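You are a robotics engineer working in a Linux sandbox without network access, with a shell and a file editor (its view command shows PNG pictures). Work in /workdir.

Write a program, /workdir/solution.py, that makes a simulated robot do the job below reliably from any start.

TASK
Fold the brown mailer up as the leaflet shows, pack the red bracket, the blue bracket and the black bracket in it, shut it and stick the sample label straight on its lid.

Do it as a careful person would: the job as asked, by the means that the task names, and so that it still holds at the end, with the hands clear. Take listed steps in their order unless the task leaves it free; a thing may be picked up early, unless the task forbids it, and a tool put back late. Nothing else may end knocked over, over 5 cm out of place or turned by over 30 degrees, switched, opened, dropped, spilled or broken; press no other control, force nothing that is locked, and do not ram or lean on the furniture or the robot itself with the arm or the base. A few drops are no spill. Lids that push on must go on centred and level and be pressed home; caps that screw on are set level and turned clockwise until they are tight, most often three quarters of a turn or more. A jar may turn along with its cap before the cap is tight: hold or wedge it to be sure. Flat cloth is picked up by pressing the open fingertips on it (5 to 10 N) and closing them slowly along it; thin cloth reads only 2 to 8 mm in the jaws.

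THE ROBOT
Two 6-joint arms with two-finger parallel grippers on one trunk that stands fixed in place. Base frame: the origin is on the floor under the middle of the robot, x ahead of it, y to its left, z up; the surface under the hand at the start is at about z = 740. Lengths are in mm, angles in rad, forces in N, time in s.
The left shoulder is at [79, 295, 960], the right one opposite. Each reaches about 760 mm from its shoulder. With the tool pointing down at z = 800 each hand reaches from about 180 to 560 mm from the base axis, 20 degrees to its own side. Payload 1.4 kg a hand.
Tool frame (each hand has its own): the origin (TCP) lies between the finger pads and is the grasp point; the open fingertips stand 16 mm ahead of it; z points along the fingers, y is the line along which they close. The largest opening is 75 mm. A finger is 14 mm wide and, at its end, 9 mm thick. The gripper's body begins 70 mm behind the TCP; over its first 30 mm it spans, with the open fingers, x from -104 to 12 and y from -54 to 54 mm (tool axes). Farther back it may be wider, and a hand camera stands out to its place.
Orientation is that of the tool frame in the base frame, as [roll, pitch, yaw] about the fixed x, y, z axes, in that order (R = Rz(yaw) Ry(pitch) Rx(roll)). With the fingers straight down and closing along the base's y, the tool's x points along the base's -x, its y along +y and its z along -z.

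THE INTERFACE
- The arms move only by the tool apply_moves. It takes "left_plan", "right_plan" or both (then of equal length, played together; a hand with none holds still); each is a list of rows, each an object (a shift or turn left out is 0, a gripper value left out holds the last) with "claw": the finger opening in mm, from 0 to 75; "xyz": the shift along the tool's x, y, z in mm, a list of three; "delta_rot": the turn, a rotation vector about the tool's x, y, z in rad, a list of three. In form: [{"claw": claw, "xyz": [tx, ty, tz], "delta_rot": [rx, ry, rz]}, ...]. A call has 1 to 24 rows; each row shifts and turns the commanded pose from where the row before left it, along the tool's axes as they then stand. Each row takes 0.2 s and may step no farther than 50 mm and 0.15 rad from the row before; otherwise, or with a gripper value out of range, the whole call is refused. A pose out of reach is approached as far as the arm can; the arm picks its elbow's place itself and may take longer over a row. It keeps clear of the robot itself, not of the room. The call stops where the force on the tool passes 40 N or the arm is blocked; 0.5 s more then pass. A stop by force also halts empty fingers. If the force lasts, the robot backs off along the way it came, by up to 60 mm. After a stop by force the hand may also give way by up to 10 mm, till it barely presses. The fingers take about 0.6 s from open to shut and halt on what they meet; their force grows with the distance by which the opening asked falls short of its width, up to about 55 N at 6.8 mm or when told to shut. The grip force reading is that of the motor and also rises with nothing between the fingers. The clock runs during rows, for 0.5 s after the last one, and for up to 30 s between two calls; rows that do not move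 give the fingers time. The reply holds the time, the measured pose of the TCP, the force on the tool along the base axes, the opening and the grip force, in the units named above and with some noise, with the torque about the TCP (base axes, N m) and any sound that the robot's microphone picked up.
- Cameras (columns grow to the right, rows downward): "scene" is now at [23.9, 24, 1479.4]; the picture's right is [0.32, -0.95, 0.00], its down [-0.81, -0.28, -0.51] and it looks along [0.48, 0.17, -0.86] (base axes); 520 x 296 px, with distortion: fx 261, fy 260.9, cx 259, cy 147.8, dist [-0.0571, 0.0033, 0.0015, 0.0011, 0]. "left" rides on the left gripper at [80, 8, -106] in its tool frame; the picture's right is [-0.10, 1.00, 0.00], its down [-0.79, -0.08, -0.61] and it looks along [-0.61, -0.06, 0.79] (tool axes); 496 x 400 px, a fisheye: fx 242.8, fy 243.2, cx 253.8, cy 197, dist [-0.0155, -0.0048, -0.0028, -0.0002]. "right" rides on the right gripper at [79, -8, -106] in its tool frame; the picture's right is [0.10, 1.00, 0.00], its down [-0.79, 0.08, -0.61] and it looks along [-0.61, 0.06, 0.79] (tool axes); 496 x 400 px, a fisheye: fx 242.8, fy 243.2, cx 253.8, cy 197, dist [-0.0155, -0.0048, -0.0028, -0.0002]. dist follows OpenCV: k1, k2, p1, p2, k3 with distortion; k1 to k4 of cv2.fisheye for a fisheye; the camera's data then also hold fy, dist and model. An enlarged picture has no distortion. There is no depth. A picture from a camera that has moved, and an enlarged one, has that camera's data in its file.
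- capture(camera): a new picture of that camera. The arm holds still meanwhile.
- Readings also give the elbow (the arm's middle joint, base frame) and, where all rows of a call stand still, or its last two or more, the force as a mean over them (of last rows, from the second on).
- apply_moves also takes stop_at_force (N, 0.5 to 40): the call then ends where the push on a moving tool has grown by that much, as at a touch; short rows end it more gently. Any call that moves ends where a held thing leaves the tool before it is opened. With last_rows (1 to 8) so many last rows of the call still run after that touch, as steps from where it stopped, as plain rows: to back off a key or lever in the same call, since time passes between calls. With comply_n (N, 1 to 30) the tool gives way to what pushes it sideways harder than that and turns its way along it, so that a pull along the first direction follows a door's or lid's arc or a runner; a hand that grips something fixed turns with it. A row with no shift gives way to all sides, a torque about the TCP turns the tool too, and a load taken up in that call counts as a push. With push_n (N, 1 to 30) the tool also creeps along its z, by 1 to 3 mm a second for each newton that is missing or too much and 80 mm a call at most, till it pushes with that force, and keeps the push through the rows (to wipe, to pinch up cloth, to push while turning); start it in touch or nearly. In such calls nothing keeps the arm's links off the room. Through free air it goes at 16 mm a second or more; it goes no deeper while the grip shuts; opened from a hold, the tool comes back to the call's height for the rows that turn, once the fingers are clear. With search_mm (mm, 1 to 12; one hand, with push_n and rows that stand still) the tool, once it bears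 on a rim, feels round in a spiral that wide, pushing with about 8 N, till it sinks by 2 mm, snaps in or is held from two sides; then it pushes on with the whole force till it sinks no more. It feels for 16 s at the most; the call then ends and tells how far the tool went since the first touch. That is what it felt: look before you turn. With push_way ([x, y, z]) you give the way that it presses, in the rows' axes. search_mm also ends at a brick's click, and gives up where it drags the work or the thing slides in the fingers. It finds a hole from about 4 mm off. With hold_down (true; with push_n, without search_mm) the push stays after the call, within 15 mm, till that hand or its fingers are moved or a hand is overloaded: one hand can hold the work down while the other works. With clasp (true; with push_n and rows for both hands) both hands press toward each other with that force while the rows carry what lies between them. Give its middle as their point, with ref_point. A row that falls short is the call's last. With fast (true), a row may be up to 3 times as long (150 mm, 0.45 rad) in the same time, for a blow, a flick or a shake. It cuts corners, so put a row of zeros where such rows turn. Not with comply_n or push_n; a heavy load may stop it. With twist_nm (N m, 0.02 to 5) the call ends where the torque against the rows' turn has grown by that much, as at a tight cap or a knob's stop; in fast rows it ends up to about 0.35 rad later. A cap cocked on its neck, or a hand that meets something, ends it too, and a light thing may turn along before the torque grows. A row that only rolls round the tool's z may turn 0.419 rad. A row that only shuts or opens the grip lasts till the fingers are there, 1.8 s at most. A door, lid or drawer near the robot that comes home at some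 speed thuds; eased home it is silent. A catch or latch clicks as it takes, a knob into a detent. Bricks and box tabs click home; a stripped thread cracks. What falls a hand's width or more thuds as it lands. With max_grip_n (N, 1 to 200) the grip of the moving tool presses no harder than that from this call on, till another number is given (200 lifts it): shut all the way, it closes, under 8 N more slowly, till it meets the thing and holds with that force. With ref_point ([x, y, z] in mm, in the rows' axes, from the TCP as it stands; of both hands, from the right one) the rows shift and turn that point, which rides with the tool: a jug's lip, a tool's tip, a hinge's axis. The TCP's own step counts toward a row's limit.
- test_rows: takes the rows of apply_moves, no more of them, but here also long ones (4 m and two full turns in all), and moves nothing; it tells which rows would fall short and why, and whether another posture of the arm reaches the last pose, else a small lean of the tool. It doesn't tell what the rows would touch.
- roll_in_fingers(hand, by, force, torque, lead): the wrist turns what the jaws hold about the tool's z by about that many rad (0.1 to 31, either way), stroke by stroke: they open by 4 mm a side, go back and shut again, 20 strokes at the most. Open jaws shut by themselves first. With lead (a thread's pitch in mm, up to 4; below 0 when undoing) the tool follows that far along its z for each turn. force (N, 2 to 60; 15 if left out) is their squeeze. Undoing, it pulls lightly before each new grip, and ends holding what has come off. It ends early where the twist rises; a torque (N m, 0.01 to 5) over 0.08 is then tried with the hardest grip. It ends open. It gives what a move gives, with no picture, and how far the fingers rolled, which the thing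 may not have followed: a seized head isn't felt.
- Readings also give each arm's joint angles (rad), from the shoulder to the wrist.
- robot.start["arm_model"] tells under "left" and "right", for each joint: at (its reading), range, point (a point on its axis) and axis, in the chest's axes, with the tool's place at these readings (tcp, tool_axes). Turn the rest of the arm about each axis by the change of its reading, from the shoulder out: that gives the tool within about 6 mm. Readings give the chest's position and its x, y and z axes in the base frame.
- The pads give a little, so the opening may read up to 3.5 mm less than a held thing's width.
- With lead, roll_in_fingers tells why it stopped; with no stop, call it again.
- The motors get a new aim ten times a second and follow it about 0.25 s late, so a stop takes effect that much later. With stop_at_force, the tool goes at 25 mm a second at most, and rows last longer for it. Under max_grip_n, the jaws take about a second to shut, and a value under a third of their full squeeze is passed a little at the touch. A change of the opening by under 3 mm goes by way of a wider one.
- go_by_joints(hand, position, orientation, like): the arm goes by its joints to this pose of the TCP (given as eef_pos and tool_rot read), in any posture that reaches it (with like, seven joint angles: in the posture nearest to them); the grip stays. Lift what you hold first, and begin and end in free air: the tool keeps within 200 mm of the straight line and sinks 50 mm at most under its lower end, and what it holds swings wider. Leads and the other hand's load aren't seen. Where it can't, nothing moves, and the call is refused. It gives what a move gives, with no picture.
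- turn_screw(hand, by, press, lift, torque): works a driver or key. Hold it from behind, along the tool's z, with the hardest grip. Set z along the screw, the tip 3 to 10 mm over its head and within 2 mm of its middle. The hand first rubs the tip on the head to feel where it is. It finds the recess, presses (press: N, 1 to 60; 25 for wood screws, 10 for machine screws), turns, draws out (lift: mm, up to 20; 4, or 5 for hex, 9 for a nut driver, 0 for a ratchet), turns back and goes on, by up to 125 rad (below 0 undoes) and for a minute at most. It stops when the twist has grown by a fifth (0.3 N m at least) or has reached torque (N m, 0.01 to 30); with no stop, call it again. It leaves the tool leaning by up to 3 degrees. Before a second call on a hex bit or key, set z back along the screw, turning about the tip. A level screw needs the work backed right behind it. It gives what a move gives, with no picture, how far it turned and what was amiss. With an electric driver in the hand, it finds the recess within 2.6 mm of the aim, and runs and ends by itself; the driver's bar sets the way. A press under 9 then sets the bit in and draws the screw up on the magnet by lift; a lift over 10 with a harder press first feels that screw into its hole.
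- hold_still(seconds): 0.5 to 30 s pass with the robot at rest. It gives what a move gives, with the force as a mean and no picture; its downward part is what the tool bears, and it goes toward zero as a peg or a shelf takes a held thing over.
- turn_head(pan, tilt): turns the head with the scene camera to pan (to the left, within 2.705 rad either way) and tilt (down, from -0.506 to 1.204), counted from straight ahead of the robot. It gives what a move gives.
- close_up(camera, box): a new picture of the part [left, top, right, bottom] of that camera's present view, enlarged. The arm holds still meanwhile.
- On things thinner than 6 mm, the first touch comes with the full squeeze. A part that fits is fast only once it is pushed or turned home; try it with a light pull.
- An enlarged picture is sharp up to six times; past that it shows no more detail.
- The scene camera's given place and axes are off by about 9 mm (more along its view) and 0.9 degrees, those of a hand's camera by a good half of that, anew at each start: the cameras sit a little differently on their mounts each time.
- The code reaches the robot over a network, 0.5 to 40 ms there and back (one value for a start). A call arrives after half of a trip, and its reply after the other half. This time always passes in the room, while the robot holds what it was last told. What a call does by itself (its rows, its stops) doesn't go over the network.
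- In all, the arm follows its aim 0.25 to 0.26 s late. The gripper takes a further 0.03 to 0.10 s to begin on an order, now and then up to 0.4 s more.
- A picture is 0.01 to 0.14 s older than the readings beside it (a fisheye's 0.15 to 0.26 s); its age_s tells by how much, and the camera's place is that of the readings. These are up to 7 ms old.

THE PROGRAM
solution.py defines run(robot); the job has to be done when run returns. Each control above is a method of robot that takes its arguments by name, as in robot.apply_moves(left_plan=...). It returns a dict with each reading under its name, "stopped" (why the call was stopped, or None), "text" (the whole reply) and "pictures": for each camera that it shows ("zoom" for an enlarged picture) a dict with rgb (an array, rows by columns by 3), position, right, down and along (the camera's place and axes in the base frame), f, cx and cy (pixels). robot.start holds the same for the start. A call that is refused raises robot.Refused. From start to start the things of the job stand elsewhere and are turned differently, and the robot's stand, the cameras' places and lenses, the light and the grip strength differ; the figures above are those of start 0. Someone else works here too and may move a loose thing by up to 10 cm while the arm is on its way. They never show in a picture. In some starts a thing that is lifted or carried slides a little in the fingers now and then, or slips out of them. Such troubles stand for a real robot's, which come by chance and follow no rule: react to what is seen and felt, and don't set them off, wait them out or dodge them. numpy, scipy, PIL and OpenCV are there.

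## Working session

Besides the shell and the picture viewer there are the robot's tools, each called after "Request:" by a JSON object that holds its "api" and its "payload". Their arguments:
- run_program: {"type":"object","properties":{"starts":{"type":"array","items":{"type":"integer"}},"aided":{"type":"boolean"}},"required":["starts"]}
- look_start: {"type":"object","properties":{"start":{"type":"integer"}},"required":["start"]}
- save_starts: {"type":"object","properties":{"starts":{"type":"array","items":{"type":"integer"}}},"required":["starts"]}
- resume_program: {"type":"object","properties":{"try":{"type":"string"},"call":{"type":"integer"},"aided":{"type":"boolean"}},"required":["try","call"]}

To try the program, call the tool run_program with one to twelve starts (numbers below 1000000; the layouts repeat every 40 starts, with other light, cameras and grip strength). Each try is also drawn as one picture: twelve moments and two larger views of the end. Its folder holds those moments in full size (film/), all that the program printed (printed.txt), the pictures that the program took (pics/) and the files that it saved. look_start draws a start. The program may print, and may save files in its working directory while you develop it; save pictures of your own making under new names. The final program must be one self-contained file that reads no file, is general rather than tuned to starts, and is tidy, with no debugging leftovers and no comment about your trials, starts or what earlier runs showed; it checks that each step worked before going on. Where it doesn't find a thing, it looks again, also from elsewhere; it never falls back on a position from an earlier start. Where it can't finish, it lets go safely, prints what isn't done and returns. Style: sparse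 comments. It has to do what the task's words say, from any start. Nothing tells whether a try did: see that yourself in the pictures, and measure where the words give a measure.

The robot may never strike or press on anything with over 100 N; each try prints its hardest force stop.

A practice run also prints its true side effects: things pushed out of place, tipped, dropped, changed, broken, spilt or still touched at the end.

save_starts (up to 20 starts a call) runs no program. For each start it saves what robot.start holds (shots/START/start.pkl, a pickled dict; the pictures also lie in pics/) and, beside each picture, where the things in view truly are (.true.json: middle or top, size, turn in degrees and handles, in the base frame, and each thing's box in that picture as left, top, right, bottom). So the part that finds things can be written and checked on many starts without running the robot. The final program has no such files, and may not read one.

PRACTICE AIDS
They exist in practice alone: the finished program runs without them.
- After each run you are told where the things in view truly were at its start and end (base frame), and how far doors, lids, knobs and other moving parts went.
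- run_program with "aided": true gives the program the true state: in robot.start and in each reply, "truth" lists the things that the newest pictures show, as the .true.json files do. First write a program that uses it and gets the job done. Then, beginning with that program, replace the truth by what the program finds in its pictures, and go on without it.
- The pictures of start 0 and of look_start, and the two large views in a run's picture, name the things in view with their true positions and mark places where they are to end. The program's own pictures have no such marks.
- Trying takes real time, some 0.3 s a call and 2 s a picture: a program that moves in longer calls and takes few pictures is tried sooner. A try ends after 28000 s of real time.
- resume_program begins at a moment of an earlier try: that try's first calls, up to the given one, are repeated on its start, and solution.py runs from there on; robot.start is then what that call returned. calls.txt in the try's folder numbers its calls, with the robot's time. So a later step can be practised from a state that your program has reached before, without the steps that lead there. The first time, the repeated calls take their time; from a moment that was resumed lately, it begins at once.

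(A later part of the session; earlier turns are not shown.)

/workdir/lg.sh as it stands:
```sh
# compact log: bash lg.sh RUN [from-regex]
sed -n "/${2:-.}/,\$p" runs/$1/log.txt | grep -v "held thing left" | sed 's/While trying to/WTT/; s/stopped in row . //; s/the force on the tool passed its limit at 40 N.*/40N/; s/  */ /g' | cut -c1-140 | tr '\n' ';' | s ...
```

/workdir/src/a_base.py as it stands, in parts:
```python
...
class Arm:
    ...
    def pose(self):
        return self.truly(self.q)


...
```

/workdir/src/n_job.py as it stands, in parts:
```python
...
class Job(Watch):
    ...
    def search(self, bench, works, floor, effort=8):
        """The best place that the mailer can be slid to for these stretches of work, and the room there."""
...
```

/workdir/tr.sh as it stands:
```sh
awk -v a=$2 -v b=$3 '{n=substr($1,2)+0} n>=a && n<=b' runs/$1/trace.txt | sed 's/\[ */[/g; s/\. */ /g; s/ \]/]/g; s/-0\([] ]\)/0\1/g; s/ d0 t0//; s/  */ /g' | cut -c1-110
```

```bash
cd /workdir; for s in 46 49 42 78 56; do echo "== $s"; bash lg.sh 129_start$s; done
```

```text
== 46
gauge [ 1.2 -2.44 0. ] 0.1
lift_front #80 131s; #99 front=4
lift_front #99 162s; #126 front=16
lift_front #126 202s; #153 (460 52 -86) d5 front=29
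lift_front #153 243s; place (480 180 -140) 15 ['15'] 1s; #173 (487 158 -136) d26 front=47
set_front #176 305s; place (460 180 -130) 21 [] 1s; #194 (452 187 -130) d11 front=42; #197 lfe=3; #212 (453 187 -130) d10 ; #215 lbe=3 rw=-3; #230 (453 187 -130) d10 ; #248 (453 187 -130) d10 ; #266 (453 187 -130) d10 ; #284 (453 188 -130) d11 ; #311 front=87 lfe=-12 rfe=-12
set_back #311 585s; place stay 15 [] 1s; #345 (444 194 -133) d13 back=84 lo=3 lbe=-8 rfe=-9 rbe=-11 rw=-8
close_side #345 678s; place (400 105 -90) 22 ['22', '10'] 46s; #348 lfe=-9; #360 lw=3; #379 front=83 lfe=84; #390 back=81 lo=0 lbe=88
WTT close the sides: a side flap stays flat; withdraw #421; #433 lt=-4 li=3 rt=-3 ri=3
close_side #438 1003s; place stay 23 [] 3s; #465 lt=40 li=12; #468 lt=38; #479 lo=41 lt=14 ro=3; ERR#479 lt:14/29 ; #482 lbe=93; ERR#482 lt:13/29 li:12/-2 ; #493 front=86; ERR#493 lt:13/29 li:13/-2 ; #528 (406 102 -88) d11 back=84 lo=52 lt=31 li=64 lbe=89; #536 lt=36 li=62
close_side #536 1237s; place stay 20 [] 1s; #581 lt=24 li=73 lbe=83; #589 front=83
close_side #589 1332s; place stay 17 [] 1s; #592 lt=27; #599 lbe=80; #634 lt=33 li=65; ERR#634 lbe:79/88 ; #642 lt=38 li=61; ERR#642 lbe:79/88 
close_side #642 1434s; place stay 16 [] 1s; #686 lt=30 li=69; ERR#686 lbe:78/87 ; #694 lt=37 li=65 lbe=78; ERR#694 lbe:78/87 
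close_side #694 1535s; place stay 15 [] 1s; #739 (413 99 -82) d9 lt=31 li=69; ERR#739 lbe:78/87 ; #747 lt=36 li=66; ERR#747 lbe:77/87 
close_side #747 1630s; place stay 11 [] 2s; #792 lt=34 lw=-0; ERR#792 lbe:78/87 ; #800 lt=37; ERR#800 lbe:79/87 
close_side #800 1725s; place (420 105 -90) 35 [] 2s; #803 tuck=3 ro=-0; ERR#803 lbe:79/87 ; ERR#814 lbe:79/87 ; #824 lbe=81; #858 lt=30 li=71; ERR#858 lbe:80/87 ; #866 lt=38 li=65 lfe=81; ERR#866 lbe:80/87 
close_side #866 1840s
GAVE UP couldn't close the sides;
== 49
 no black bracket in scene
gauge [ 5.08 -8.12 0. ] -1.4
lift_front #81 133s; #100 front=5
lift_front #100 165s; #125 front=20
lift_front #125 203s; place (460 255 -140) 18 ['2'] 7s; #128 front=23; #143 (477 241 -131) d26 front=47
set_front #146 264s; place (460 255 -150) 13 [] 1s; #164 (456 262 -150) d8 front=43; #191 front=87 lfe=-9 ri=-3 rfe=-11
set_back #191 367s; place (500 305 -140) 17 [] 5s; #194 rt=-3; #239 (492 303 -143) d9 back=85 lo=3 lbe=-9 rfe=-8 rbe=-12 rw=-9
close_side #239 476s; place (460 205 -70) 8 ['8', '-99'] 81s; #255 back=81 lw=3 rt=-0; pin right room 4; #274 front=81 lo=1 lfe=84; #285 lbe=88; #296 (466 205 -71) d6 lt=38 li=9 ri=-0; #310 lo=39 lt=23 li=2; #324 front=86 lbe=85; #359 (473 204 -70) d9 front=83 lo=52 lt=40 li=63; #368 (469 201 -70) d5 front=78
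close_side #368 900s; place stay 7 [] 6s; #378 back=83; #416 (475 192 -69) d12 lt=34 li=72 lfe=88
close_side #424 1015s; place (440 105 -90) 14 [] 50s; #443 front=81; #454 back=79; #457 lfe=84; #499 lid=3 tuck=4 lo=55 li=76; #507 lo=52 lt=28
close_side #507 1187s; place stay 15 [] 1s; #510 back=82 lid=-0; #554 (446 103 -86) d11 lt=32 li=70; #562 lt=35 lfe=86
close_side #562 1278s; place stay 12 [] 1s; #565 lbe=82; #609 (452 98 -83) d10 li=67
close_side #617 1378s; place stay 28 [] 1s; #620 lt=37 li=70; #662 (454 97 -82) d4 lbe=79; ERR#662 lbe:79/87 ; ERR#670 lbe:79/87 
close_side #670 1478s; place stay 28 [] 3s; #717 (455 94 -80) d5 tuck=1 li=67; ERR#717 lbe:79/87 ; ERR#725 lbe:78/87 
close_side #725 1577s; place stay 17 [] 2s; #735 (455 98 -80) d5 ; #769 front=86 lt=34 lfe=83; ERR#769 lbe:81/88 ; #777 back=85; ERR#777 lbe:81/88 
close_side #777 1668s
GAVE UP couldn't close the sides;
== 42
gauge [10.59 -4.54 0. ] -0.4
lift_front #80 129s; #100 front=4
lift_front #100 162s; #124 front=16
lift_front #124 200s; #127 lfe=3; #149 front=26
lift_front #149 237s; blue bracket in right off [-6. 27.] -1.0; place (400 255 -160) 15 ['-99'] 88s; #204 (437 429 -123) d25 front=47; #207 lo=3
set_front #207 378s; place (400 255 -160) 15 [] 4s; #225 (402 260 -160) d5 ; #252 front=87 lfe=-11 lbe=3 rfe=-13
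set_back #252 481s; place (380 330 -110) 15 [] 9s; #255 ri=-3; #267 (376 327 -111) d5 ; #302 (366 330 -114) d14 back=84 lt=-3 li=-3 lbe=-9 rbe=-11 rw=-7
close_side #302 614s; place (420 205 -90) 16 ['16', '13'] 71s; #316 front=84 lw=3; #326 lt=-0 li=-0; #334 lfe=79 ri=-0; #346 back=81 lfe=74 lbe=83; #357 lt=37 li=11; #371 front=79 lo=40 lt=20 li=5 lfe=77; #374 lt=23; #385 (426 208 -92) d5 front=86 back=77 lfe=81 lbe=75; #420 (429 205 -91) d5 front=83 back=81 lo=53 lt=26 li=76 lfe=84; ERR#420 lbe:75/83 ; ERR#428 lbe:75/83 
close_side #428 1009s; place stay 24 [] 2s; #438 li=74; #473 (430 205 -89) d4 lt=23 li=76 rw=-10; ERR#473 lbe:75/83 ; #481 lfe=81; ERR#481 lbe:74/83 
close_side #481 1115s; place stay 25 [] 1s; #484 lbe=80 rw=-7; #491 rw=-10; #526 (432 204 -87) d5 lt=30 li=73
close_side #534 1205s; place stay 22 [] 1s; #580 (434 205 -82) d15 li=88 lfe=78 lw=0; ERR#580 li:88/71 ; #588 lt=23 li=77 lbe=82 rw=-8
close_side #588 1293s; place stay 22 [] 1s; #634 (437 204 -79) d8 lt=37 li=59 lbe=86; #642 lo=50 lw=3
close_side #642 1388s; place stay 19 [] 2s; #645 lbe=83; #687 (435 203 -76) d7 front=86 back=84 lt=31 li=64 lfe=83
close_side #695 1477s; place stay 25 [] 1s; #699 li=67; #706 ri=2; #741 back=81 li=71; #750 front=84
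close_side #750 1572s; place stay 19 [] 1s; #754 lt=34; #761 lbe=80; #797 (437 206 -73) d6 lt=31 li=67; #806 front=81
close_side #806 1664s
GAVE UP couldn't close the sides;
== 78
gauge [ 9.29 -2.3 0. ] -0.5
lift_front #80 137s; #100 front=4
lift_front #100 170s; #128 (418 87 -59) d6 front=13
lift_front #128 210s; #157 front=16
lift_front #157 252s; #185 front=30
lift_front #185 296s; place (420 205 -140) 21 ['-16'] 6s; #205 (433 190 -138) d21 front=48; #208 lbe=3
set_front #208 357s; place (420 205 -140) 14 [] 1s; #211 rbe=-3; #226 (416 213 -140) d9 front=44; #244 (415 206 -140) d5 front=48; #248 rw=-3; #255 lfe=3 lw=3; #271 front=86 lfe=-11; ERR#271 rfe:-1/-13 
set_back #271 484s; place (380 280 -110) 9 [] 9s; ERR#274 rfe:-2/-13 ; #285 rfe=-13; #320 (372 279 -112) d10 back=85 lo=3 lbe=-10 rfe=-10 rbe=-11 rw=-7
close_side #320 606s; place (420 105 -90) 19 ['19', '-99'] 28s; #338 lo=1; #353 front=83 lfe=86; #365 back=81 tuck=3 lbe=88; #376 lt=40 li=12; #390 lo=40 lt=21 li=4; #404 front=87; #441 (431 102 -89) d10 lo=89 lt=91 li=89; ERR#441 li:89/104 lt:91/75 ; #447 lt=96 li=84; ERR#447 li:84/104 lt:96/75 ; [449] heard: click, click; #455 lt=80 li=100 lfe=90
close_side #455 989s; place (420 205 -100) 16 [] 28s; #469 (415 202 -100) d6 ; pin left room -2; [476] the left forearm leant on something, up to 6 N; [477] the left forearm leant on something, up to 9 N; [478] the left forearm leant on something, up to 9 N; #480 (410 197 -105) d14 ; [481] the left forearm leant on something, up to 8 N; [482] the left forearm leant on something, up to 8 N; [485] the left forearm leant on something, up to 8 N; [486] the left forearm leant on something, up to 8 N; [487] the left forearm leant on something, up to 8 N; [488] the left forearm leant on something, up to 8 N; [489] the left forearm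 leant on something, up to 8 N; [490] the left forearm leant on something, up to 8 N; #492 rfe=83; [493] the left forearm leant on something, up to 8 N; [496] the left forearm leant on something, up to 8 N; tuck_ear right room 2; [497] the left forearm leant on something, up to 8 N; [498] the left forearm leant on something, up to 8 N; [499] the left forearm leant on something, up to 8 N; [500] the left forearm leant on something, up to 8 N; [501] the left forearm leant on something, up to 8 N; #503 rbe=89; [504] the left forearm leant on something, up to 8 N; [505] the left forearm leant on something, up to 8 N; [508] the left forearm leant on something, up to 8 N; [509] the left forearm leant on something, up to 11 N; [510] the left forearm leant on something, up to 8 N; [511] the left forearm leant on something, up to 8 N; [512] the left forearm leant on something, up to 8 N; #514 back=84 rt=6 ri=-4; [515] the left forearm leant on something, up to 8 N; [518] the left forearm leant on something, up to 8 N; [519] the left forearm leant on something, up to 10 N; [520] the left forearm leant on something, up to 9 N; [521] the left forearm leant on something, up to 9 N; [522] the left forearm leant on something, up to 8 N; #524 ro=3 rt=40 ri=12; [525] the left forearm leant on something, up to 8 N; #527 ri=10; [528] the left forearm leant on something, up to 8 N; [529] the left forearm leant on something, up to 8 N; [530] the left forearm leant on something, up to 8 N; [531] the left forearm leant on something, up to 8 N; [532] the left forearm leant on something, up to 9 N; [533] the left forearm leant on something, up to 9 N; [534] the left forearm leant on something, up to 9 N; [535] the left forearm leant on something, up to 9 N; [536] the left forearm leant on something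, up to 8 N; #538 ro=33 rt=44 ri=-10; [539] the left forearm leant on something, up to 8 N; [542] the left forearm leant on something, up to 8 N; [543] the left forearm leant on something, up to 8 N; [544] the left forearm leant on something, up to 8 N; [545] the left forearm leant on something, up to 8 N; [546] the left forearm leant on something, up to 8 N; [547] the left forearm leant on something, up to 8 N; [548] the left forearm leant on something, up to 8 N; [549] the left forearm leant on something, up to 8 N; [550] the left forearm leant on something, up to 8 N; [551] the left forearm leant on something, up to 8 N; [552] the left forearm leant on something, up to 8 N; [553] the left forearm leant on something, up to 8 N; [554] the left forearm leant on something, up to 8 N; [556] the left forearm leant on something, up to 9 N; [557] the left forearm leant on something, up to 9 N; [558] the left forearm leant on something, up to 9 N; [559] the left forearm leant on something, up to 9 N | heard: click, click; [560] the left forearm leant on something, up to 9 N; #562 (407 197 -106) d5 ro=90 rt=93 ri=92; [563] the left forearm leant on something, up to 9 N; [564] the left forearm leant on something, up to 5 N; #571 rt=81 ri=101 rfe=90
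pack #571 1315s; place (420 30 -90) 44 ['8'] 10s; #588 (426 34 -89) d8 ; #610 rt=84 ri=104
pack #610 1392s; black bracket in right off [ 2. -6.] 3.0; #625 (431 33 -86) d9 ; #633 lid=-3; #637 lbe=91 lw=-0
pack #637 1432s; blue bracket in right off [-1. 5.] 1.0; #656 rfe=87
fold_flaps #660 1466s; place (380 -70 -100) 18 ['20', '21'] 20s; #674 (389 -70 -99) d9 lbe=94; #677 tuck=5 lw=3; #688 (389 -72 -100) d9 lid=0 tuck=2; #702 (390 -73 -100) d10 rbe=86; #716 (387 -71 -100) d8 ; #719 lw=0; #726 (395 -74 -100) d7 rfe=85 rw=-10; #736 lbe=96 rw=33; #751 (393 -77 -100) d5 rw=172; #763 (397 -81 -101) d6 tuck=54; #777 (405 -82 -104) d11 lid=3 lw=35; #799 (423 -84 -94) d32 lid=27 lt=82 lw=105 rw=106
shut #799 1785s; shut left room 0; [807] the right forearm leant on something, up to 8 N; [808] the right forearm leant on something, up to 8 N; #810 (420 -83 -93) d6 ; [811] the right forearm leant on something, up to 5 N; [813] right hand out of reach: row 2 (row 2: the arm would meet the other arm; short by 5.0 mm and 0.0 rad); [814] right hand out of reach: row 1 (row 1: the arm would meet the other arm; short by 8.0 mm and 0.0 rad); [815] right hand out of reach: row 1 (row 1: the arm would meet the other arm; short by 4.0 mm and 0.0 rad); [816] right hand out of reach: row 1 (row 1: the arm would meet the other arm; short by 4.0 mm and 0.0 rad); #818 front=91 back=63 lid=59 tuck=75; ERR#818 back:63/84 tuck:75/66 lid:59/31 ; [819] right hand out of reach: row 1 (row 1: the arm would meet the other arm; short by 3.0 mm and 0.0 rad); [820] right hand out of reach: row 1 (row 1: the arm would meet the other arm; short by 8.0 mm and 0.017 rad); [821] right hand out of reach: row 1 (row 1: the arm would meet the other arm; short by 4.0 mm and 0.0 rad); [823] the right forearm leant on something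, up to 6 N; #826 back=54 lid=67 tuck=57; ERR#826 back:54/84 lid:67/27 ; [829] right hand out of reach: row 9 (row 9: joint 4 at its end (1 is at the shoulder); short by 24.0 mm and 0.0 rad); [830] right hand out of reach: row 1 (row 1: joint 4 at its end (1 is at the shoulder); short by 9.0 mm and 0.035 rad); #833 front=87 back=82 lid=31 tuck=53
shut #833 1856s; shut left room 0; [841] right hand out of reach: row 6 (row 6: the arm would meet the other arm; short by 7.0 mm and 0.035 rad); #843 (417 -84 -90) d6 lid=27; [847] right hand out of reach: row 1 (row 1: the arm would meet the other arm; short by 4.0 mm and 0.0 rad); [848] right hand out of reach: row 2 (row 2: the arm would meet the other arm; short by 3.0 mm and 0.0 rad); [849] right hand out of reach: row 2 (row 2: the arm would meet the other arm; short by 4.0 mm and 0.0 rad); #851 back=86 lid=23 tuck=62; [852] right hand out of reach: row 1 (row 1: the arm would meet the other arm; short by 4.0 mm and 0.0 rad); #859 lid=25 tuck=51; [862] right hand out of reach: row 6 (row 6: joint 4 at its end (1 is at the shoulder); short by 6.0 mm and 0.035 rad); [863] right hand out of reach: row 1 (row 1: joint 4 at its end (1 is at the shoulder); short by 13.0 mm and 0.052 rad)
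shut #866 1905s; shut left room 0; [874] the left forearm leant on something, up to 5 N | (left hand): the arm was blocked (forearm on the other arm); in steer_tuck
WTT shut the lid: (left hand): the arm was blocked (forearm on the other arm); the commanded pose is now the measured one; withdraw #875; [877] left hand out of reach: row 3 (row 3: the arm would meet the other arm; short by 16.0 mm and 0.052 rad); [878] the left forearm leant on something, up to 5 N; [879] left hand out of reach: row 1 (row 1: the arm would meet the other arm; short by 10.0 mm and 0.0 rad) | the left forearm leant on som; [880] left hand out of reach: row 1 (row 1: the arm would meet the other arm; short by 9.0 mm and 0.0 rad); #887 (413 -83 -88) d6 lid=22; #893 lid=26
shut #893 1948s; shut left room 4; #903 (412 -84 -87) d6 lbe=94; #911 (427 -84 -94) d24 front=83 lid=64 tuck=79; [912] right hand out of reach: row 5 (row 5: the arm would meet the other arm; short by 3.0 mm and 0.017 rad); [921] right hand out of reach: row 1 (row 1: the arm would meet the other arm; short by 3.0 mm and 0.0 rad); #929 (427 -84 -90) d11 lid=40 tuck=53; #936 (423 -82 -88) d7 rw=104
shut #936 2036s; shut left room 1; #946 (424 -83 -88) d6 ; #954 (433 -82 -91) d12 lid=53 tuck=62; ERR#954 tuck:62/70 ; #957 (449 -84 -95) d20 tuck=58; ERR#957 tuck:58/69 ; #960 (455 -87 -94) d8 lid=48 tuck=63 rt=81; ERR#960 tuck:63/92 ; #963 (458 -89 -91) d7 tuck=60; ERR#963 tuck:60/105 ; #972 (457 -95 -80) d32 lid=40 tuck=65 ri=101; #978 (448 -95 -75) d17 front=88 lfe=87
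shut #978 2116s; #982 front=85; [985] (left hand): the arm was blocked (hand on something outside)
WTT shut the lid: (left hand): the arm was blocked (hand on something outside); the commanded pose is now the measured one; withdraw #986; #994 rw=115; #999 lfe=84 rt=79 rfe=82; ERR#999 rw:116/103 
shut #999 2145s; #1009 (447 -95 -75) d4 ; #1017 lid=65 tuck=103; #1025 lid=89 tuck=81; ERR#1025 tuck:81/89 ; ERR#1031 rw:116/103 
shut #1031 2199s; #1042 (446 -96 -73) d5 tuck=76; ERR#1042 tuck:76/88 ; #1050 front=90 lid=96 tuck=98; ERR#1050 tuck:98/83 ; #1058 tuck=77; ERR#1058 tuck:77/85 ; #1064 tuck=81
press_lid #1064 2252s; ERR#1067 rw:116/103 
shut #1076 2272s
GAVE UP couldn't shut the lid;
== 56
 no red bracket in scene
gauge [11.68 -5.93 0. ] -0.4
lift_front #84 136s; #103 front=4
lift_front #103 167s
lift_front #124 201s; #127 lt=-3 li=-4 lfe=3; #147 front=18 lo=3
lift_front #147 236s; place (480 255 -140) 18 ['18'] 6s; #165 (487 255 -140) d7 front=47
set_front #168 283s; place stay 17 [] 0s; #195 (490 253 -141) d6 front=86 lfe=-11; ERR#195 rfe:-2/-12 
set_back #195 340s; place stay 16 [] 1s; #198 rfe=-4; ERR#198 rfe:-4/-12 ; #229 (485 255 -143) d9 back=85 li=-1 lbe=-9 rfe=-8 rbe=-12 rw=-7
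close_side #229 425s; place (440 205 -100) 8 ['-68', '8'] 40s; #232 lfe=-8 rt=-3 ri=-3; #243 back=81; #246 lt=-1; tuck_ear right room 3; #261 rfe=85; tuck_ear right room 4; #273 rbe=88; #283 rt=1; #293 front=82 li=-4; #296 rt=4; #303 lo=6
WTT close the sides: a side flap stays flat; withdraw #303; #315 lo=2 rt=-1 ri=1; #320 back=79 lt=4 li=-8
close_side #320 761s; place stay 10 [] 1s; #337 rt=5 ri=-5; #357 ro=3 rt=39 ri=15; #360 rt=43; #371 back=83 ro=32 rt=41 ri=-4; #374 ri=-7; #385 front=85 rfe=80; [404] heard: click, click; #407 (448 210 -100) d6 lid=3 lbe=-14 ro=91 rt=104 ri=82 rfe=85; ERR#407 ri:82/98 rt:104/81 ; #415 back=86 lbe=-10 rt=80 ri=100 rfe=90
close_side #415 1014s; place (440 105 -90) 19 [] 14s; #429 lid=0; #432 lt=7 rbe=91; #448 lfe=79; tuck_ear left room 2; #460 li=-5 lbe=86; #471 lt=40 li=11; #485 lo=35 lt=34 li=-1; #488 lt=36 li=-4; [503] heard: click, click; #506 (446 105 -91) d5 lo=90 lt=77 li=108; ERR#506 lfe:81/90 ; #514 (441 107 -89) d7 lt=79 li=99 lfe=90 lbe=90 rt=83 ri=103
pack #514 1278s; place (420 80 -90) 21 ['4'] 7s; #520 rfe=87; carry right room 4; #542 lid=4
pack #555 1350s; #568 lw=3
pack #580 1388s
fold_flaps #604 1426s; place (440 -120 -100) 15 ['21', '26'] 27s; #629 lid=0; #639 rw=31; #643 rfe=85; #654 (436 -119 -101) d6 lt=82 rw=175; #666 back=88 tuck=54 lw=0; #680 lt=87 li=102 lw=33 rw=171; #702 (444 -132 -94) d27 lid=13 lw=103 rw=106
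shut #702 1681s; #706 rw=103; shut right room 1; #713 (439 -131 -97) d7 ; #721 lid=80 tuck=73; #724 lid=83 tuck=68; #730 front=89; #739 (444 -136 -96) d4 back=92 lid=79; ERR#739 tuck:66/57 ; #748 (478 -108 -106) d52 front=93 back=89 lid=54 tuck=52; ERR#748 6views
shut #748 1784s; #752 rw=100; [756] left hand out of reach: row 22 (row 22: the arm would meet the other arm; short by 6.0 mm and 0.017 rad); #758 (475 -106 -109) d6 front=89 lw=106; #766 (480 -103 -109) d6 tilt5 lid=66 tuck=79 lo=93; ERR#766 tuck:79/94 ; ERR#769 tuck:81/94 ; #772 tilt5 front=91 tuck=82; ERR#772 tuck:82/94 ; ERR#775 tuck:83/92 pose(477 -107 -110) ; #786 (477 -95 -115) d18 back=74 lid=85 tuck=48; ERR#786 lid:85/72 back:74/88 pose(486 -106 -115) 4views; #792 (489 -103 -117) d16 back=88 lid=54
shut #792 1883s; #796 front=88 tuck=51 lo=91 ro=88; #802 tuck=55 rbe=88; #810 (492 -104 -118) d5 tilt4 front=95 lid=62 tuck=102; ERR#813 tuck:102/116 ; #816 tilt7 lid=66 tuck=107; ERR#816 lid:66/74 tuck:107/116 ; #819 (498 -104 -122) d8 tilt9 front=99 lid=69; ERR#819 lid:69/79 tuck:107/116 front:99/91 pose(491 -99 -121) ; #829 (489 -110 -116) d19 front=96 lid=95 tuck=78; ERR#829 tuck:78/86 
shut #835 1961s; #845 (487 -113 -115) d8 front=90 tuck=81; #853 (490 -118 -113) d7 tuck=98; ERR#853 tuck:98/80 ; #861 (487 -119 -114) d4 back=90 tuck=84
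shut #867 2019s; #878 (486 -119 -114) d7 ; #886 back=87 tuck=98; ERR#886 tuck:98/80 ; #895 tuck=83
shut #901 2073s; #912 (486 -118 -114) d7 back=91; #920 back=87 tuck=98; ERR#920 tuck:98/80 ; #929 tuck=82
shut #935 2129s; #939 back=90 lid=92; #946 (487 -118 -113) d6 tuck=85; #954 (489 -121 -112) d5 back=86 lid=96 tuck=98; ERR#954 tuck:98/80 ; #962 (485 -121 -113) d4 back=90 lid=92 tuck=83
shut #968 2185s; #972 lfe=93; #979 (485 -122 -113) d7 ; #987 back=87 lid=96 tuck=80; [988] (left hand): 40N
WTT shut the lid: (left hand): 40N; withdraw #989; #1001 (480 -121 -114) d9 front=93 back=83 lid=100 tuck=75; #1007 lw=109 rw=86; ERR#1007 rw:86/103 
shut #1007 2244s
GAVE UP couldn't shut the lid;
```

```bash
cd /workdir && cat > lg.py <<'EOF'
import sys,re
run=sys.argv[1]; a=int(sys.argv[2]) if len(sys.argv)>2 else 0; b=int(sys.argv[3]) if len(sys.argv)>3 else 99999
out='';n=0;last=None;rep=0
for l in open('runs/%s/log.txt'%(run if '_' in run else run.replace(':','_start'))):
    m=re.search(r'[#\[](\d+)',l); n=int(m[1]) if m and ('#' in l or l.strip().startswith('[')) else n
    if not a<=n<=b or 'held thing left' in l or l.startswith('gauge'): continue
    top=not l.startswith(' '); l=re.sub(r' +',' ',l.strip())
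    for x,y in (('While trying to','WTT'),(r'stopped in row \d+ ',''),('the force on the tool passed its limit at 40 N.*','40N'),('; the commanded pose.*',''),(r'hand out of reach: row [\d, ]+\(row \d+: ',''),('the arm would meet the other arm','meet'),(r' \(1 is at the shoulder\)',''),(r'; short by ([\d.]+) mm.*',r' \1'),('leant on something, up to','leant'),('the ','')): l=re.sub(x,y,l)
    if l.startswith('['):
        key=re.sub(r'[\d.]+','',l)
        if key==last and 'click' not in l: rep+=1; continue
        last=key
    if l.startswith('ERR'):
        key=re.sub(r'[\d.]+','',l)
        if key==globals().get('le'): continue
        le=key
    if l.startswith('#') and not re.search('=|tilt',l) and int(re.search(r' d(\d+)',l)[1])<10: continue
    if rep: out+='(x%d)'%(rep+1); rep=0
    out+=('\n' if top else '; ')+l[:130]
print('==',run,out)
EOF
for s in 59 44 52 40 47; do python3 lg.py 129:$s; done;  python3 lg.py 129:62 0 520; python3 lg.py 129:76 0 520
```

```text
== 129:59 
lift_front #80 132s; [91] (left hand): 40N
WTT raise front wall: (left hand): 40N; withdraw #92; #100 rw=6; #104 tuck=3 rw=3
lift_front #104 175s; #107 rt=-3; #123 front=6
lift_front #123 217s; #126 lfe=-3 rw=1; #152 (420 283 52) d13 front=10
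lift_front #152 262s; #181 (412 291 52) d12
lift_front #181 303s; #184 tuck=0; #210 (400 304 52) d18 front=19 lw=-3
lift_front #210 342s; place (360 305 -130) 16 ['-14'] 15s; #229 (406 331 39) d5 front=49 lfe=0 ri=3
set_front #232 408s; place (380 330 -130) 14 [] 10s; #253 (391 331 -105) d25 lw=-0; #271 (380 340 -130) d10; #293 ri=-1; #318 front=85 lfe=-8; ERR#318 rfe:1/-9
set_back #318 635s; no blue bracket in left; no blue bracket in scene; no blue bracket in scene; no blue bracket in left; no blue bracket in scene; no blue bracket in scene; no blue bracket in left; no blue bracket in scene; no blue bracket in scene; blue bracket in scene off [1. 5.] -7.0; no blue bracket in left; no blue bracket in scene; no blue bracket in scene; in carry
WTT set back wall upright: work won't lie still; withdraw #363; #367 lt=-3 rfe=-9
set_back #370 810s; no blue bracket in left; no blue bracket in scene; no blue bracket in scene; no blue bracket in left; no blue bracket in scene; no blue bracket in scene; no blue bracket in left; no blue bracket in scene; no blue bracket in scene; no blue bracket in left; no blue bracket in scene; no blue bracket in scene; in carry
WTT set back wall upright: work won't lie still; withdraw #398; #402 lo=3
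set_back #405 928s; no blue bracket in left; no blue bracket in scene; no blue bracket in scene; no blue bracket in left; no blue bracket in scene; no blue bracket in scene; no blue bracket in left; no blue bracket in scene; no blue bracket in scene
WTT set back wall upright: blue bracket has slipped out of fingers; withdraw #435; #443 li=-3 ro=-3 rt=1 ri=5; #447 lt=-6 ri=-0
set_back #447 1061s; no blue bracket in left; no blue bracket in scene; no blue bracket in scene; no blue bracket in left; no blue bracket in scene; no blue bracket in scene; no blue bracket in left; no blue bracket in scene; no blue bracket in scene; blue bracket in scene off [0. 5.] -8.0; no blue bracket in left; no blue bracket in scene; no blue bracket in scene; in carry
WTT set back wall upright: work won't lie still; withdraw #475; #479 ro=0 ri=-3; #482 li=0
set_back #482 1154s
== 129:44 
lift_front #82 141s; #101 front=4
lift_front #101 172s; #126 front=19
lift_front #126 209s; place (460 230 -140) 16 ['3'] 5s; #145 (470 212 -137) d21 front=47
set_front #148 263s; place (460 230 -140) 17 [] 1s; #166 (453 244 -140) d16 front=41; #184 (454 238 -140) d10; #202 (453 237 -140) d10; #205 front=44; #283 front=85 lfe=-5 rfe=-6
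set_back #283 548s; place (500 305 -150) 13 [] 5s; #332 (494 304 -152) d9 front=82 back=86 lbe=-5 rbe=-11 rw=-8
close_side #332 666s; place (460 180 -80) 25 ['25', '-99'] 55s; #335 lbe=-10; #348 back=82; #352 lw=3; #367 tuck=3 lfe=83; #378 lbe=89; #389 lt=3
WTT close sides: a side flap stays flat; withdraw #409; #421 lt=0
close_side #427 1002s; place stay 16 [] 3s
WTT close sides: a side flap stays flat; withdraw #465; #477 front=79 li=3; #483 rt=3
close_side #483 1154s; place stay 18 [] 1s; #501 lt=38 li=10; #515 lo=38 lt=25 li=4; #529 front=85; [547] heard: click, click; #550 lo=89 lt=74 li=108; ERR#550 lfe:82/90; #559 lt=79 li=99 lfe=90
close_side #559 1302s; place (420 205 -100) 14 [] 92s; #608 lw=-0; pin left room -2; [612] left forearm leant 7 N(x3); #616 (417 199 -104) d12(x9); #628 rfe=85(x3); #632 back=85(x2); tuck_ear right room 2(x6); #640 rbe=91(x7); #650 rt=5 ri=-3(x2); #653 rt=2 ri=-0(x6); #660 rt=42 ri=12(x2); #663 rt=47 ri=8(x10); #674 ro=38 rt=31 ri=-3(x2); #677 rbe=94(x11); #689 front=90 rbe=91(x33); #727 ro=52 rt=41 ri=63 rfe=88 rbe=87(x2); [729] left arm can't take that pose from this posture 0.0
close_side #736 1742s; place (420 80 -80) 15 [] 6s; #739 front=95 ri=66; #750 (414 83 -80) d7 front=91 rbe=85; #753 ri=63; #761 lid=3 ro=57 rt=47 ri=67; in square
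WTT close sides: right hand has no room; withdraw #761; #773 (410 86 -79) d7 ro=54 rt=42 ri=77 rbe=88 rw=-4; #778 rw=-6
close_side #778 1828s; place (420 180 -90) 20 [] 4s
WTT close sides: fingers missed wall; withdraw #785; #793 ro=51 rt=52 ri=66 rfe=74 rbe=91; ERR#793 rfe:74/87
close_side #797 1876s; place (420 180 -90) 20 [] 5s; #811 (410 175 -90) d11; #814 ri=69; #825 (413 177 -91) d8 rbe=88; pin left room 1; #836 rt=48; roll right room 1; [855] heard: click, click; #858 (414 176 -90) d5 ro=91 rt=92 ri=88 rfe=85; #866 rt=80 ri=100 rfe=90
pack #866 1998s; black bracket in scene off [106. 488.] -82.0; place (400 30 -90) 18 ['-100'] 4s; #872 lid=-0 rw=-9; no black bracket in left; no black bracket in scene; no black bracket in scene; black bracket in scene off [108. 488.] -69.0; black bracket in scene off [108. 487.] -74.0; no black bracket in left; no black bracket in scene; lies black; black bracket in scene off [-390. -160.] -19.0; black bracket in scene off [-415. -203.] -15.0; no black bracket in right; no black bracket in scene; black bracket in scene off [108. 490.] -72.0; black bracket in scene off [108. 488.] -75.0; no black bracket in left; no black bracket in scene; no black bracket in scene; black bracket in scene off [107. 488.] -71.0; black bracket in scene off [106. 488.] -79.0; in carry
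WTT pack brackets: work won't lie still; withdraw #909
pack #916 2070s
== 129:52 
lift_front #80 133s
lift_front #102 166s; [109] (left hand): 40N
WTT raise front wall: (left hand): 40N; withdraw #110; #118 (520 86 10) d6 lt=-3 ro=-5 rt=5 ri=7; #123 li=4 ro=-2 ri=1
lift_front #123 206s; #143 (518 92 10) d6 front=5
lift_front #143 250s; #171 (515 106 7) d16 front=18
lift_front #171 297s; place (420 205 -120) 17 ['13'] 2s; #190 (459 131 -35) d10 front=45 ro=0
set_front #193 342s; place (440 180 -130) 14 [] 1s; #213 (459 166 -130) d24 lfe=3 rt=2 ri=-2 rfe=3; #216 front=49; #258 front=86 lfe=-7 rfe=-7
set_back #258 502s; place (420 205 -120) 14 [] 2s; #306 (409 208 -122) d12 back=85 lbe=-10 rbe=-11 rw=-7
close_side #306 614s; place (440 155 -100) 18 ['-51', '18'] 58s; #309 lo=3; #320 back=83; #323 lw=4; #338 front=82 rfe=83; tuck_ear right room 3; #350 lbe=-13 rbe=89; [355] (right hand): 40N
WTT close sides: (right hand): 40N; withdraw #356; #368 (447 178 -102) d24 li=8 rt=-2 ri=2 rw=-4
close_side #373 879s; place stay 23 [] 3s; #394 front=79; #401 ri=-1; #411 lbe=-10
WTT close sides: a side flap stays flat; withdraw #411; #429 li=4 ri=3
close_side #429 1081s; place stay 24 [] 1s; #440 lbe=-15; #447 front=75 rt=1 ri=-0; #450 lbe=-12
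WTT close sides: a side flap stays flat; withdraw #467; #479 li=8 rt=-3 rw=-7
close_side #485 1229s; place stay 25 [] 1s; #489 lo=0; #496 lbe=-16; #506 lbe=-11 rt=0; #513 ro=3 rt=37 ri=15; #527 ro=37 rt=29 ri=-2; #530 rbe=94; #541 front=85 ro=32 rw=-4; #552 front=69 back=80 rfe=74 rbe=89; #589 (464 218 -103) d40 lo=3 lw=1 rt=51 rfe=83; ERR#589 4views; #599 lt=-6 li=5 ro=24 rt=54
close_side #599 1483s; place (440 130 -100) 22 [] 1s; #617 ri=-5; #620 rw=-7; #627 rbe=94; #638 front=86; #650 front=69 back=73 lfe=-4 rbe=90; #684 front=73 ro=54 rt=49 ri=49; #692 tuck=3 rbe=86
close_side #692 1643s; place stay 22 [] 1s; #695 lw=4; #702 lt=-3 rw=-4; square right room -2(x2)
WTT close sides: (right hand): 40N; withdraw #707; #719 (437 109 -91) d30 front=76 lo=0 lt=-0 li=2 ro=41 rt=41 ri=54 rfe=70 rbe=81
close_side #724 1712s
== 129:40 
lift_front #81 129s; #100 front=4
lift_front #100 159s; #128 front=13
lift_front #128 195s; #157 front=30
lift_front #157 239s; place (400 255 -130) 15 ['-26'] 4s; #176 (395 266 -130) d12 front=47
set_front #179 308s; place stay 19 [] 1s; #207 front=85 lfe=-9 rfe=-4
set_back #207 382s; place (380 330 -110) -3 [] 8s; ERR#210 rfe:-4/-11; #221 lo=3 rfe=-9; take_ear right room -5; #256 (373 333 -113) d9 back=85 li=-3 lbe=-10 rbe=-11 rw=-7
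close_side #256 489s; place (440 230 -70) 10 ['10', '-23'] 70s; #270 lw=4; tuck_ear left room 2; #289 front=82 li=0 lfe=85; #300 back=81 lfe=81 lbe=84; #311 (446 226 -72) d8 lt=37 li=8; #325 lo=39 lt=22 li=3 lfe=84; #339 (449 229 -74) d7 front=85 back=77 lo=35 lbe=75; [352] (left hand): 40N; #356 (462 221 -78) d19 back=82 tuck=12 lo=40 lt=73 li=109 lbe=87; ERR#356 li:109/14; #365 (457 216 -79) d8 front=77 tuck=3 lo=35 lt=69
close_side #365 871s; place (440 230 -70) 11 [] 18s; #368 li=112; #390 lo=31; ERR#390 li:114/18 lt:68/88 lo:31/18; #402 (444 234 -72) d9 front=85 back=77 lo=19 li=33; [418] heard: click, click; #421 (448 231 -71) d5 back=81 lid=3 lo=89 lt=100 li=85; ERR#421 li:85/99 lt:100/80; #430 lt=80 li=99 lfe=90 lbe=90
close_side #430 1025s; place (340 255 -90) -5 [] 19s; pin left room -3; [452] left forearm leant 5 N(x3); #456 (335 250 -94) d15 tuck=0(x9); #468 lw=-0 rfe=78(x3); #472 lw=-6(x2); tuck_ear right room 2(x6); #480 rbe=80(x3); curl right room -0(x5); #490 ri=-3(x3); curl right room -0(x7); curl right room 0(x5)
WTT close sides: a side flap stays flat; withdraw #510(x2); #522 lw=126 rt=-3 ri=1; ERR#522 lw:126/1; #527 lw=2
close_side #527 1311s; place (360 255 -80) 4 [] 63s; #572 rbe=85; #579 lid=-1 lw=-0 rt=1 rbe=81; #582 back=84; #599 rt=3
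WTT close sides: a side flap stays flat; withdraw #599; #611 lw=2 rt=0 ri=4
close_side #616 1537s; place (360 255 -80) 4 [] 12s; #634 rt=36 ri=13; #637 lw=-0 ri=10; lift right room 3; #648 ro=35 rt=34 ri=-1; square right room 3; #662 (360 252 -78) d6 back=88 lid=-7 ro=29 rfe=75 rbe=89; roll right room 1; #698 (363 252 -76) d6 ro=-0 rt=118 ri=66 rbe=95; ERR#698 rfe:76/92; #706 (360 254 -79) d7 lid=-1 rfe=80
close_side #706 1761s; place (360 230 -90) 9 [] 5s; #709 rt=115 rfe=83; #720 back=85 rfe=89; #723 lid=1 lfe=86 rfe=92 rbe=91; pin left room -3
WTT close sides: fingers missed inner wall; withdraw #735; #747 rt=119
close_side #752 1847s; place stay 9 [] 2s; pin left room -2
WTT close sides: fingers missed inner wall; withdraw #767; #779 lid=-1 lw=-5 rt=121 ri=61; #784 lw=1
close_side #784 1908s; place stay 6 [] 8s; pin left room -2
WTT close sides: fingers missed inner wall; withdraw #799; #811 lw=-3; #816 lw=1 ro=2
close_side #816 1970s
== 129:47 
lift_front #83 135s; #103 front=5
lift_front #103 168s; #131 (500 143 -21) d8 front=13
lift_front #131 209s; #159 (503 150 -21) d7 front=26
lift_front #159 255s; place (460 230 -140) 19 ['-15'] 4s; haul left room 3; #180 (465 228 -120) d22 front=48
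set_front #183 323s; place (480 230 -140) 14 [] 2s; #228 front=85 lfe=-9 rfe=-10
set_back #228 427s; place (480 330 -140) 19 [] 7s; #276 (476 333 -141) d6 back=85 lo=3 lbe=-10 rbe=-11 rw=-7
close_side #276 550s; place (500 155 -70) 13 ['13', '-21'] 52s; #292 back=81 lw=3; #306 front=82 tuck=3 lo=0; pin right room 3; tuck_ear left room 3; #325 lfe=84; #337 lbe=91; #341 back=79; #348 lt=44 li=6; #362 lo=37 lt=26 li=1; #376 (507 154 -75) d15 front=86 lo=32; square left room -2; #388 back=82; [401] (left hand): 40N; #405 (512 144 -77) d12 lo=46 lt=66 li=115; ERR#405 li:115/9; #414 front=82 back=85 lt=63
close_side #414 945s; place (500 155 -70) 13 [] 5s; #428 lt=59 li=119; #432 li=123 lfe=81; pin right room 3; #439 lfe=84; ERR#439 lt:61/76 li:124/11; square left room 1; #451 lo=28; #462 front=70 back=82 lo=17 lt=28 li=59 lfe=78 lbe=87; #496 (502 154 -72) d5 back=72 lo=58 li=72 lfe=85; #505 lt=39 li=64 rfe=-7
close_side #505 1136s; place (520 105 -60) 16 [] 3s; #523 (513 107 -60) d8 lt=36; #526 lo=55; #533 lo=58; square left room -6
WTT close sides: fingers missed left front ear; withdraw #537; #549 (520 105 -66) d17 front=77 back=82 tuck=-15 lo=52 li=67 lbe=82 lw=-1 ri=-3 rw=75; ERR#549 lbe:82/91; #554 tuck=2 lw=2 rt=3 rw=-8
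close_side #554 1240s; place stay 19 [] 2s; #557 lt=33 lbe=89; #564 lfe=82; #601 (523 103 -64) d6 front=82 lo=89 lt=74 li=113 lfe=85 lbe=85; [610] heard: click, click; #615 lt=80 li=100 lfe=90 lbe=90
close_side #615 1340s; place (420 205 -90) 6 [] 75s; #664 lfe=86; #680 rfe=80; tuck_ear right room 2; #692 rbe=88; #702 rw=-5; #705 rt=-1; #712 rt=4; #722 rt=46 ri=12; #736 ro=39 rt=25 ri=3; #750 front=90 rfe=88 rbe=84; #761 (419 204 -87) d5 ro=32 rbe=90; #795 ro=-5 rt=97 ri=83 rbe=93; ERR#795 ri:83/18 rbe:93/107 rfe:90/109; #803 (415 203 -89) d8 rt=93
close_side #803 1767s; place (420 205 -100) 14 [] 1s; #806 rw=-9; ERR#806 rfe:88/109; #817 rt=89; #820 ri=86 rfe=109 rbe=89; pin left room -1; [824] left forearm leant 6 N(x3); #828 (418 200 -104) d12 rt=87 rfe=106 rbe=103; ERR#828 ri:88/17 rt:87/153(x5)
WTT close sides: fingers missed inner wall; withdraw #832(x2); #844 (422 209 -106) d11 ro=4 rt=92 ri=9 rfe=79 rbe=87
close_side #849 1872s; place (420 205 -100) 14 [] 2s; pin left room -1(x4); #874 (421 201 -104) d12(x5)
WTT close sides: fingers missed inner wall; withdraw #878(x2); #890 (418 201 -105) d5 rt=96 ri=4
close_side #895 1947s; place stay 11 [] 1s; #898 rw=-6; pin left room -0(x7)
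WTT close sides: fingers missed inner wall; withdraw #910(x2)
close_side #927 2003s
GAVE UP couldn't close sides
== 129:62 ; no black bracket in scene; no black bracket in scene
lift_front #84 145s; #87 rfe=-4; #104 front=3
lift_front #104 175s; #123 front=7 lfe=3
lift_front #123 206s; #152 (374 211 -120) d5 front=12 rfe=-1
lift_front #152 249s
lift_front #180 286s; #209 (379 209 -120) d4 front=30 rfe=2
lift_front #209 324s; place stay 27 ['-12'] 6s; #229 (376 217 -121) d9 front=47
set_front #232 381s; place stay 26 [] 1s; #260 front=85 lfe=-8 rfe=-7
set_back #260 459s; place (380 305 -110) 15 [] 9s; #277 ro=3; #309 (366 309 -113) d14 front=81 back=84 lo=4 lbe=-11 ri=-3 rbe=-11 rw=-7
close_side #309 577s; place (420 130 -90) 28 ['28', '-99'] 55s; #312 rt=-3; #326 lo=1 rt=-0; #333 ri=0; #341 lfe=80; #353 lbe=86 ro=0; #374 lt=3; #377 li=3; #384 lt=41 li=12; #398 back=82 lo=38 lt=26 li=5; #412 front=84 back=79 lbe=81; #446 front=82 lo=52 lt=42 li=59; #454 back=83
close_side #454 1028s; place stay 36 [] 2s; #464 lbe=86; #501 lt=27 li=73; #509 lt=38 li=62
close_side #509 1131s; place stay 37 [] 3s
== 129:76 
lift_front #80 132s; #98 front=5
lift_front #98 160s; [105] (left hand): 40N
WTT raise front wall: (left hand): 40N; withdraw #106; #118 rt=-3 ri=3
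lift_front #118 200s; #146 front=12
lift_front #146 248s; #174 front=29
lift_front #174 293s; place (440 230 -110) 13 ['-24'] 16s; #193 (466 224 -107) d27 front=43
set_front #196 375s; place (440 230 -100) 16 [] 3s; #199 rw=-3; #218 front=46; set_front left room 3; #242 front=84
set_back #242 484s; place (460 305 -130) 14 [] 14s; #256 rw=0; #290 (457 309 -132) d10 back=84 lbe=-8 rbe=-11 rw=-7
close_side #290 612s; place (460 130 -80) 19 ['19', '-99'] 70s; #293 lo=3; #306 (457 135 -80) d6 front=81; #324 lo=-0 lfe=85 rw=-10; #335 back=80 lbe=86 lw=3; #346 lt=6 li=-3; #359 li=-0; #366 lt=44 li=7; #380 lo=38 lt=28 li=0; #394 front=84 lw=0; #429 (464 128 -79) d8 lo=53 lt=37 li=60 lfe=89; #437 back=83 lt=41
close_side #437 1073s; place stay 35 [] 3s; #447 lfe=86 lbe=91; #482 (465 126 -78) d6 lt=36 li=88; ERR#482 li:88/68; #490 lt=42 li=61
close_side #490 1174s; place (460 105 -80) 23 [] 2s; #504 front=80; #514 lt=40
```

```bash
cd /workdir && cat tmp/v.py; bash tr.sh 129_start46 391 421; echo; bash tr.sh 129_start46 455 528; grep -n "" runs/129_start46/calls.txt | sed -n 392,402p | cut -c1-150
```

```text
exec(open('/workdir/exp/off.py').read())
import sys
run=sys.argv[1]; cols=int(sys.argv[2]); scale=float(sys.argv[3]); ims=[]
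O=obs(run)
for a in sys.argv[4:]:
    c,_,cams=a.partition(':')
    o=min(O,key=lambda o:abs(o['call']-int(c)))
    for d in o['views']:
        if not cams or d['camera'][0] in cams:
            im=mkview(d).pic['rgb']; f=min(1,520/im.shape[1],400/im.shape[0]); im=cv2.resize(im,None,fx=f,fy=f,interpolation=cv2.INTER_AREA); cv2.putText(im,str(o['call']),(4,16),0,0.6,(255,0,0),2); ims.append(im)
sheet(ims,cols,scale)
#397 m l [-122 -3 53] err [7 1 1] [0 -2 0] w25 9/26 g0 F2 
#398 w l [-121 -3 53] err [8 1 1] [0 -2 -1] w25 9/26 g0 F2 
#399 m l [-165 -5 107] err [-1 0 1] [0 0 0] w72 4/72 g0 F3 
#407 m l [-120 -2 54] err [9 3 2] [0 -2 -1] w26 1/26 g0 F1 
#408 w l [-120 -2 54] err [9 3 2] [0 -2 -1] w26 1/26 g0 F1 
#409 m l [-165 -4 108] err [-1 1 2] [0 0 0] w71 8/72 g0 F2 
#417 m l [-117 -3 54] err [12 2 2] [0 -2 -1] w25 4/26 g0 F4 
#418 w l [-117 -3 54] err [12 2 2] [0 -2 -1] w25 4/26 g0 F1 
#419 m l [-163 -5 107] err [1 0 1] [0 0 0] w72 3/72 g0 F3 

#461 m l [-129 -2 54] err [0 2 2] [0 0 0] w25 6/26 g1 F3 
#462 w l [-129 -2 54] err [0 2 2] [0 0 0] w25 6/26 g1 F2 
#463 m l [-164 -4 108] err [0 1 2] [0 0 0] w71 5/72 g0 F5 
#470 m l [-174 -5 34] err [0 0 0] [0 0 0] w44 9/45 g0 F2 
#471 m l [-174 -5 34] err [0 0 0] [0 0 0] w44 9/45 g0 F1 
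#472 g l [-174 -5 32] err [0 0 -1] [0 0 0] w2 0/0 g54 F2 
#473 m l [-117 -4 94] err [1 1 2] [0 0 0] w2 0/0 g54 F6 
#474 w l [-116 -4 95] err [2 1 2] [0 0 0] w2 0/0 g54 F3 
#475 m l [-154 -4 73] err [-1 1 1] [0 0 0] w2 0/0 g54 F2 
#476 g l [-154 -5 72] err [-1 0 -1] [0 0 0] w40 1/40 g0 F1 
#477 m l [-171 -19 112] err [0 1 1] [0 0 0] w40 1/40 g0 F3 
#484 m l [-91 -21 30] err [0 1 0] [0 0 0] w30 2/30 g0 F2 
#485 m l [-91 -21 30] err [0 1 0] [0 0 0] w30 2/30 g0 F1 
#486 g l [-91 -21 30] err [0 1 0] [0 0 0] w1 9/0 g54 F2 
#487 m l [-93 -13 23] err [-2 4 1] [1 0 0] w1 9/0 g55 F5 
#488 m l [-92 -13 23] err [-1 4 1] [1 0 0] w1 9/0 g54 F8 
#489 g l [-90 -14 23] err [1 3 1] [1 0 0] w24 1/24 g0 F2 
#490 m l [-91 -26 72] err [0 0 1] [0 0 0] w24 1/24 g0 F3 
#495 m l [-195 1 55] err [1 0 1] [0 0 0] w49 8/50 g0 F1 
#496 m l [-168 1 45] err [-1 -1 -1] [0 0 0] w49 8/50 g0 F2 
#497 m l [-130 0 50] err [1 -2 4] [-1 0 0] w49 8/50 g0 F3 
#498 m l [-110 0 54] err [1 -2 3] [-1 0 0] w49 9/50 g0 F2 
#499 m l [-95 3 58] err [-2 0 0] [0 0 1] w49 9/50 g0 F3 
#500 m l [-77 3 63] err [0 2 1] [0 0 1] w49 9/50 g0 F4 
#501 m l [-74 3 62] err [0 2 4] [1 0 1] w49 9/50 g0 F3 
#502 m l [-71 5 58] err [1 2 3] [1 0 0] w49 9/50 g0 F3 
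#503 m l [-71 4 48] err [2 0 2] [0 0 0] w48 2/47 g0 F5 
#504 m l [-74 6 37] err [1 0 0] [0 0 0] w41 0/41 g1 F3 
#505 m l [-81 6 27] err [0 1 -1] [0 0 0] w31 2/31 g2 F3 
#506 m l [-83 8 19] err [1 2 2] [1 0 0] w22 7/24 g2 F7 
#508 m l [-88 9 14] err [3 2 2] [0 -1 0] w10 1/11 g16 F4 
#509 m l [-84 8 17] err [3 2 2] [0 0 0] w24 0/24 g0 F2 
#510 m l [-84 8 34] err [4 1 1] [0 -1 0] w24 1/24 g1 F1 
#511 m l [-89 7 34] err [4 1 1] [0 -1 0] w11 5/12 g2 F2 
#512 m l [-90 3 13] err [1 -3 -4] [-1 -1 0] w12 4/12 g5 F8 
#513 m l [-90 4 14] err [-3 -2 -1] [0 1 0] w24 3/24 g0 F2 
#514 m l [-89 5 13] err [3 -1 1] [0 -1 0] w11 2/11 g1 F3 
#515 m l [-88 6 15] err [-1 0 0] [0 0 0] w24 3/24 g0 F2 
#516 m l [-84 9 34] err [3 2 1] [1 -1 0] w24 4/24 g0 F2 
#517 m l [-89 9 35] err [4 3 2] [0 -1 0] w10 4/12 g6 F5 
#518 m l [-89 1 14] err [2 -6 -3] [-1 0 0] w12 3/12 g4 F7 
#519 m l [-84 3 13] err [3 -3 -2] [-1 0 0] w23 7/24 g0 F1 
#520 m l [-89 4 12] err [2 -3 0] [0 -1 0] w10 7/11 g1 F4 
#521 m l [-84 6 15] err [3 0 0] [0 0 0] w23 9/24 g0 F3 
#522 m l [-84 8 34] err [4 2 1] [0 -1 0] w24 0/24 g1 F2 
#523 m l [-89 7 34] err [4 1 1] [0 -1 0] w11 5/12 g2 F2 
#524 m l [-89 5 15] err [2 -2 -2] [0 0 0] w12 3/12 g5 F8 
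#525 m l [-87 7 15] err [0 1 0] [0 0 0] w24 3/24 g0 F2 
#526 m l [-78 -16 89] err [0 1 1] [0 0 1] w60 2/60 g0 F2 
392:392 734.2 s apply_moves
393:393 734.3 s close_up
394:394 734.4 s capture
395:395 735.5 s apply_moves
396:396 741.0 s apply_moves
397:397 742.5 s apply_moves
398:398 748.1 s hold_still
399:399 750.5 s apply_moves
400:400 750.5 s close_up
401:401 750.6 s capture
402:402 754.7 s apply_moves
```

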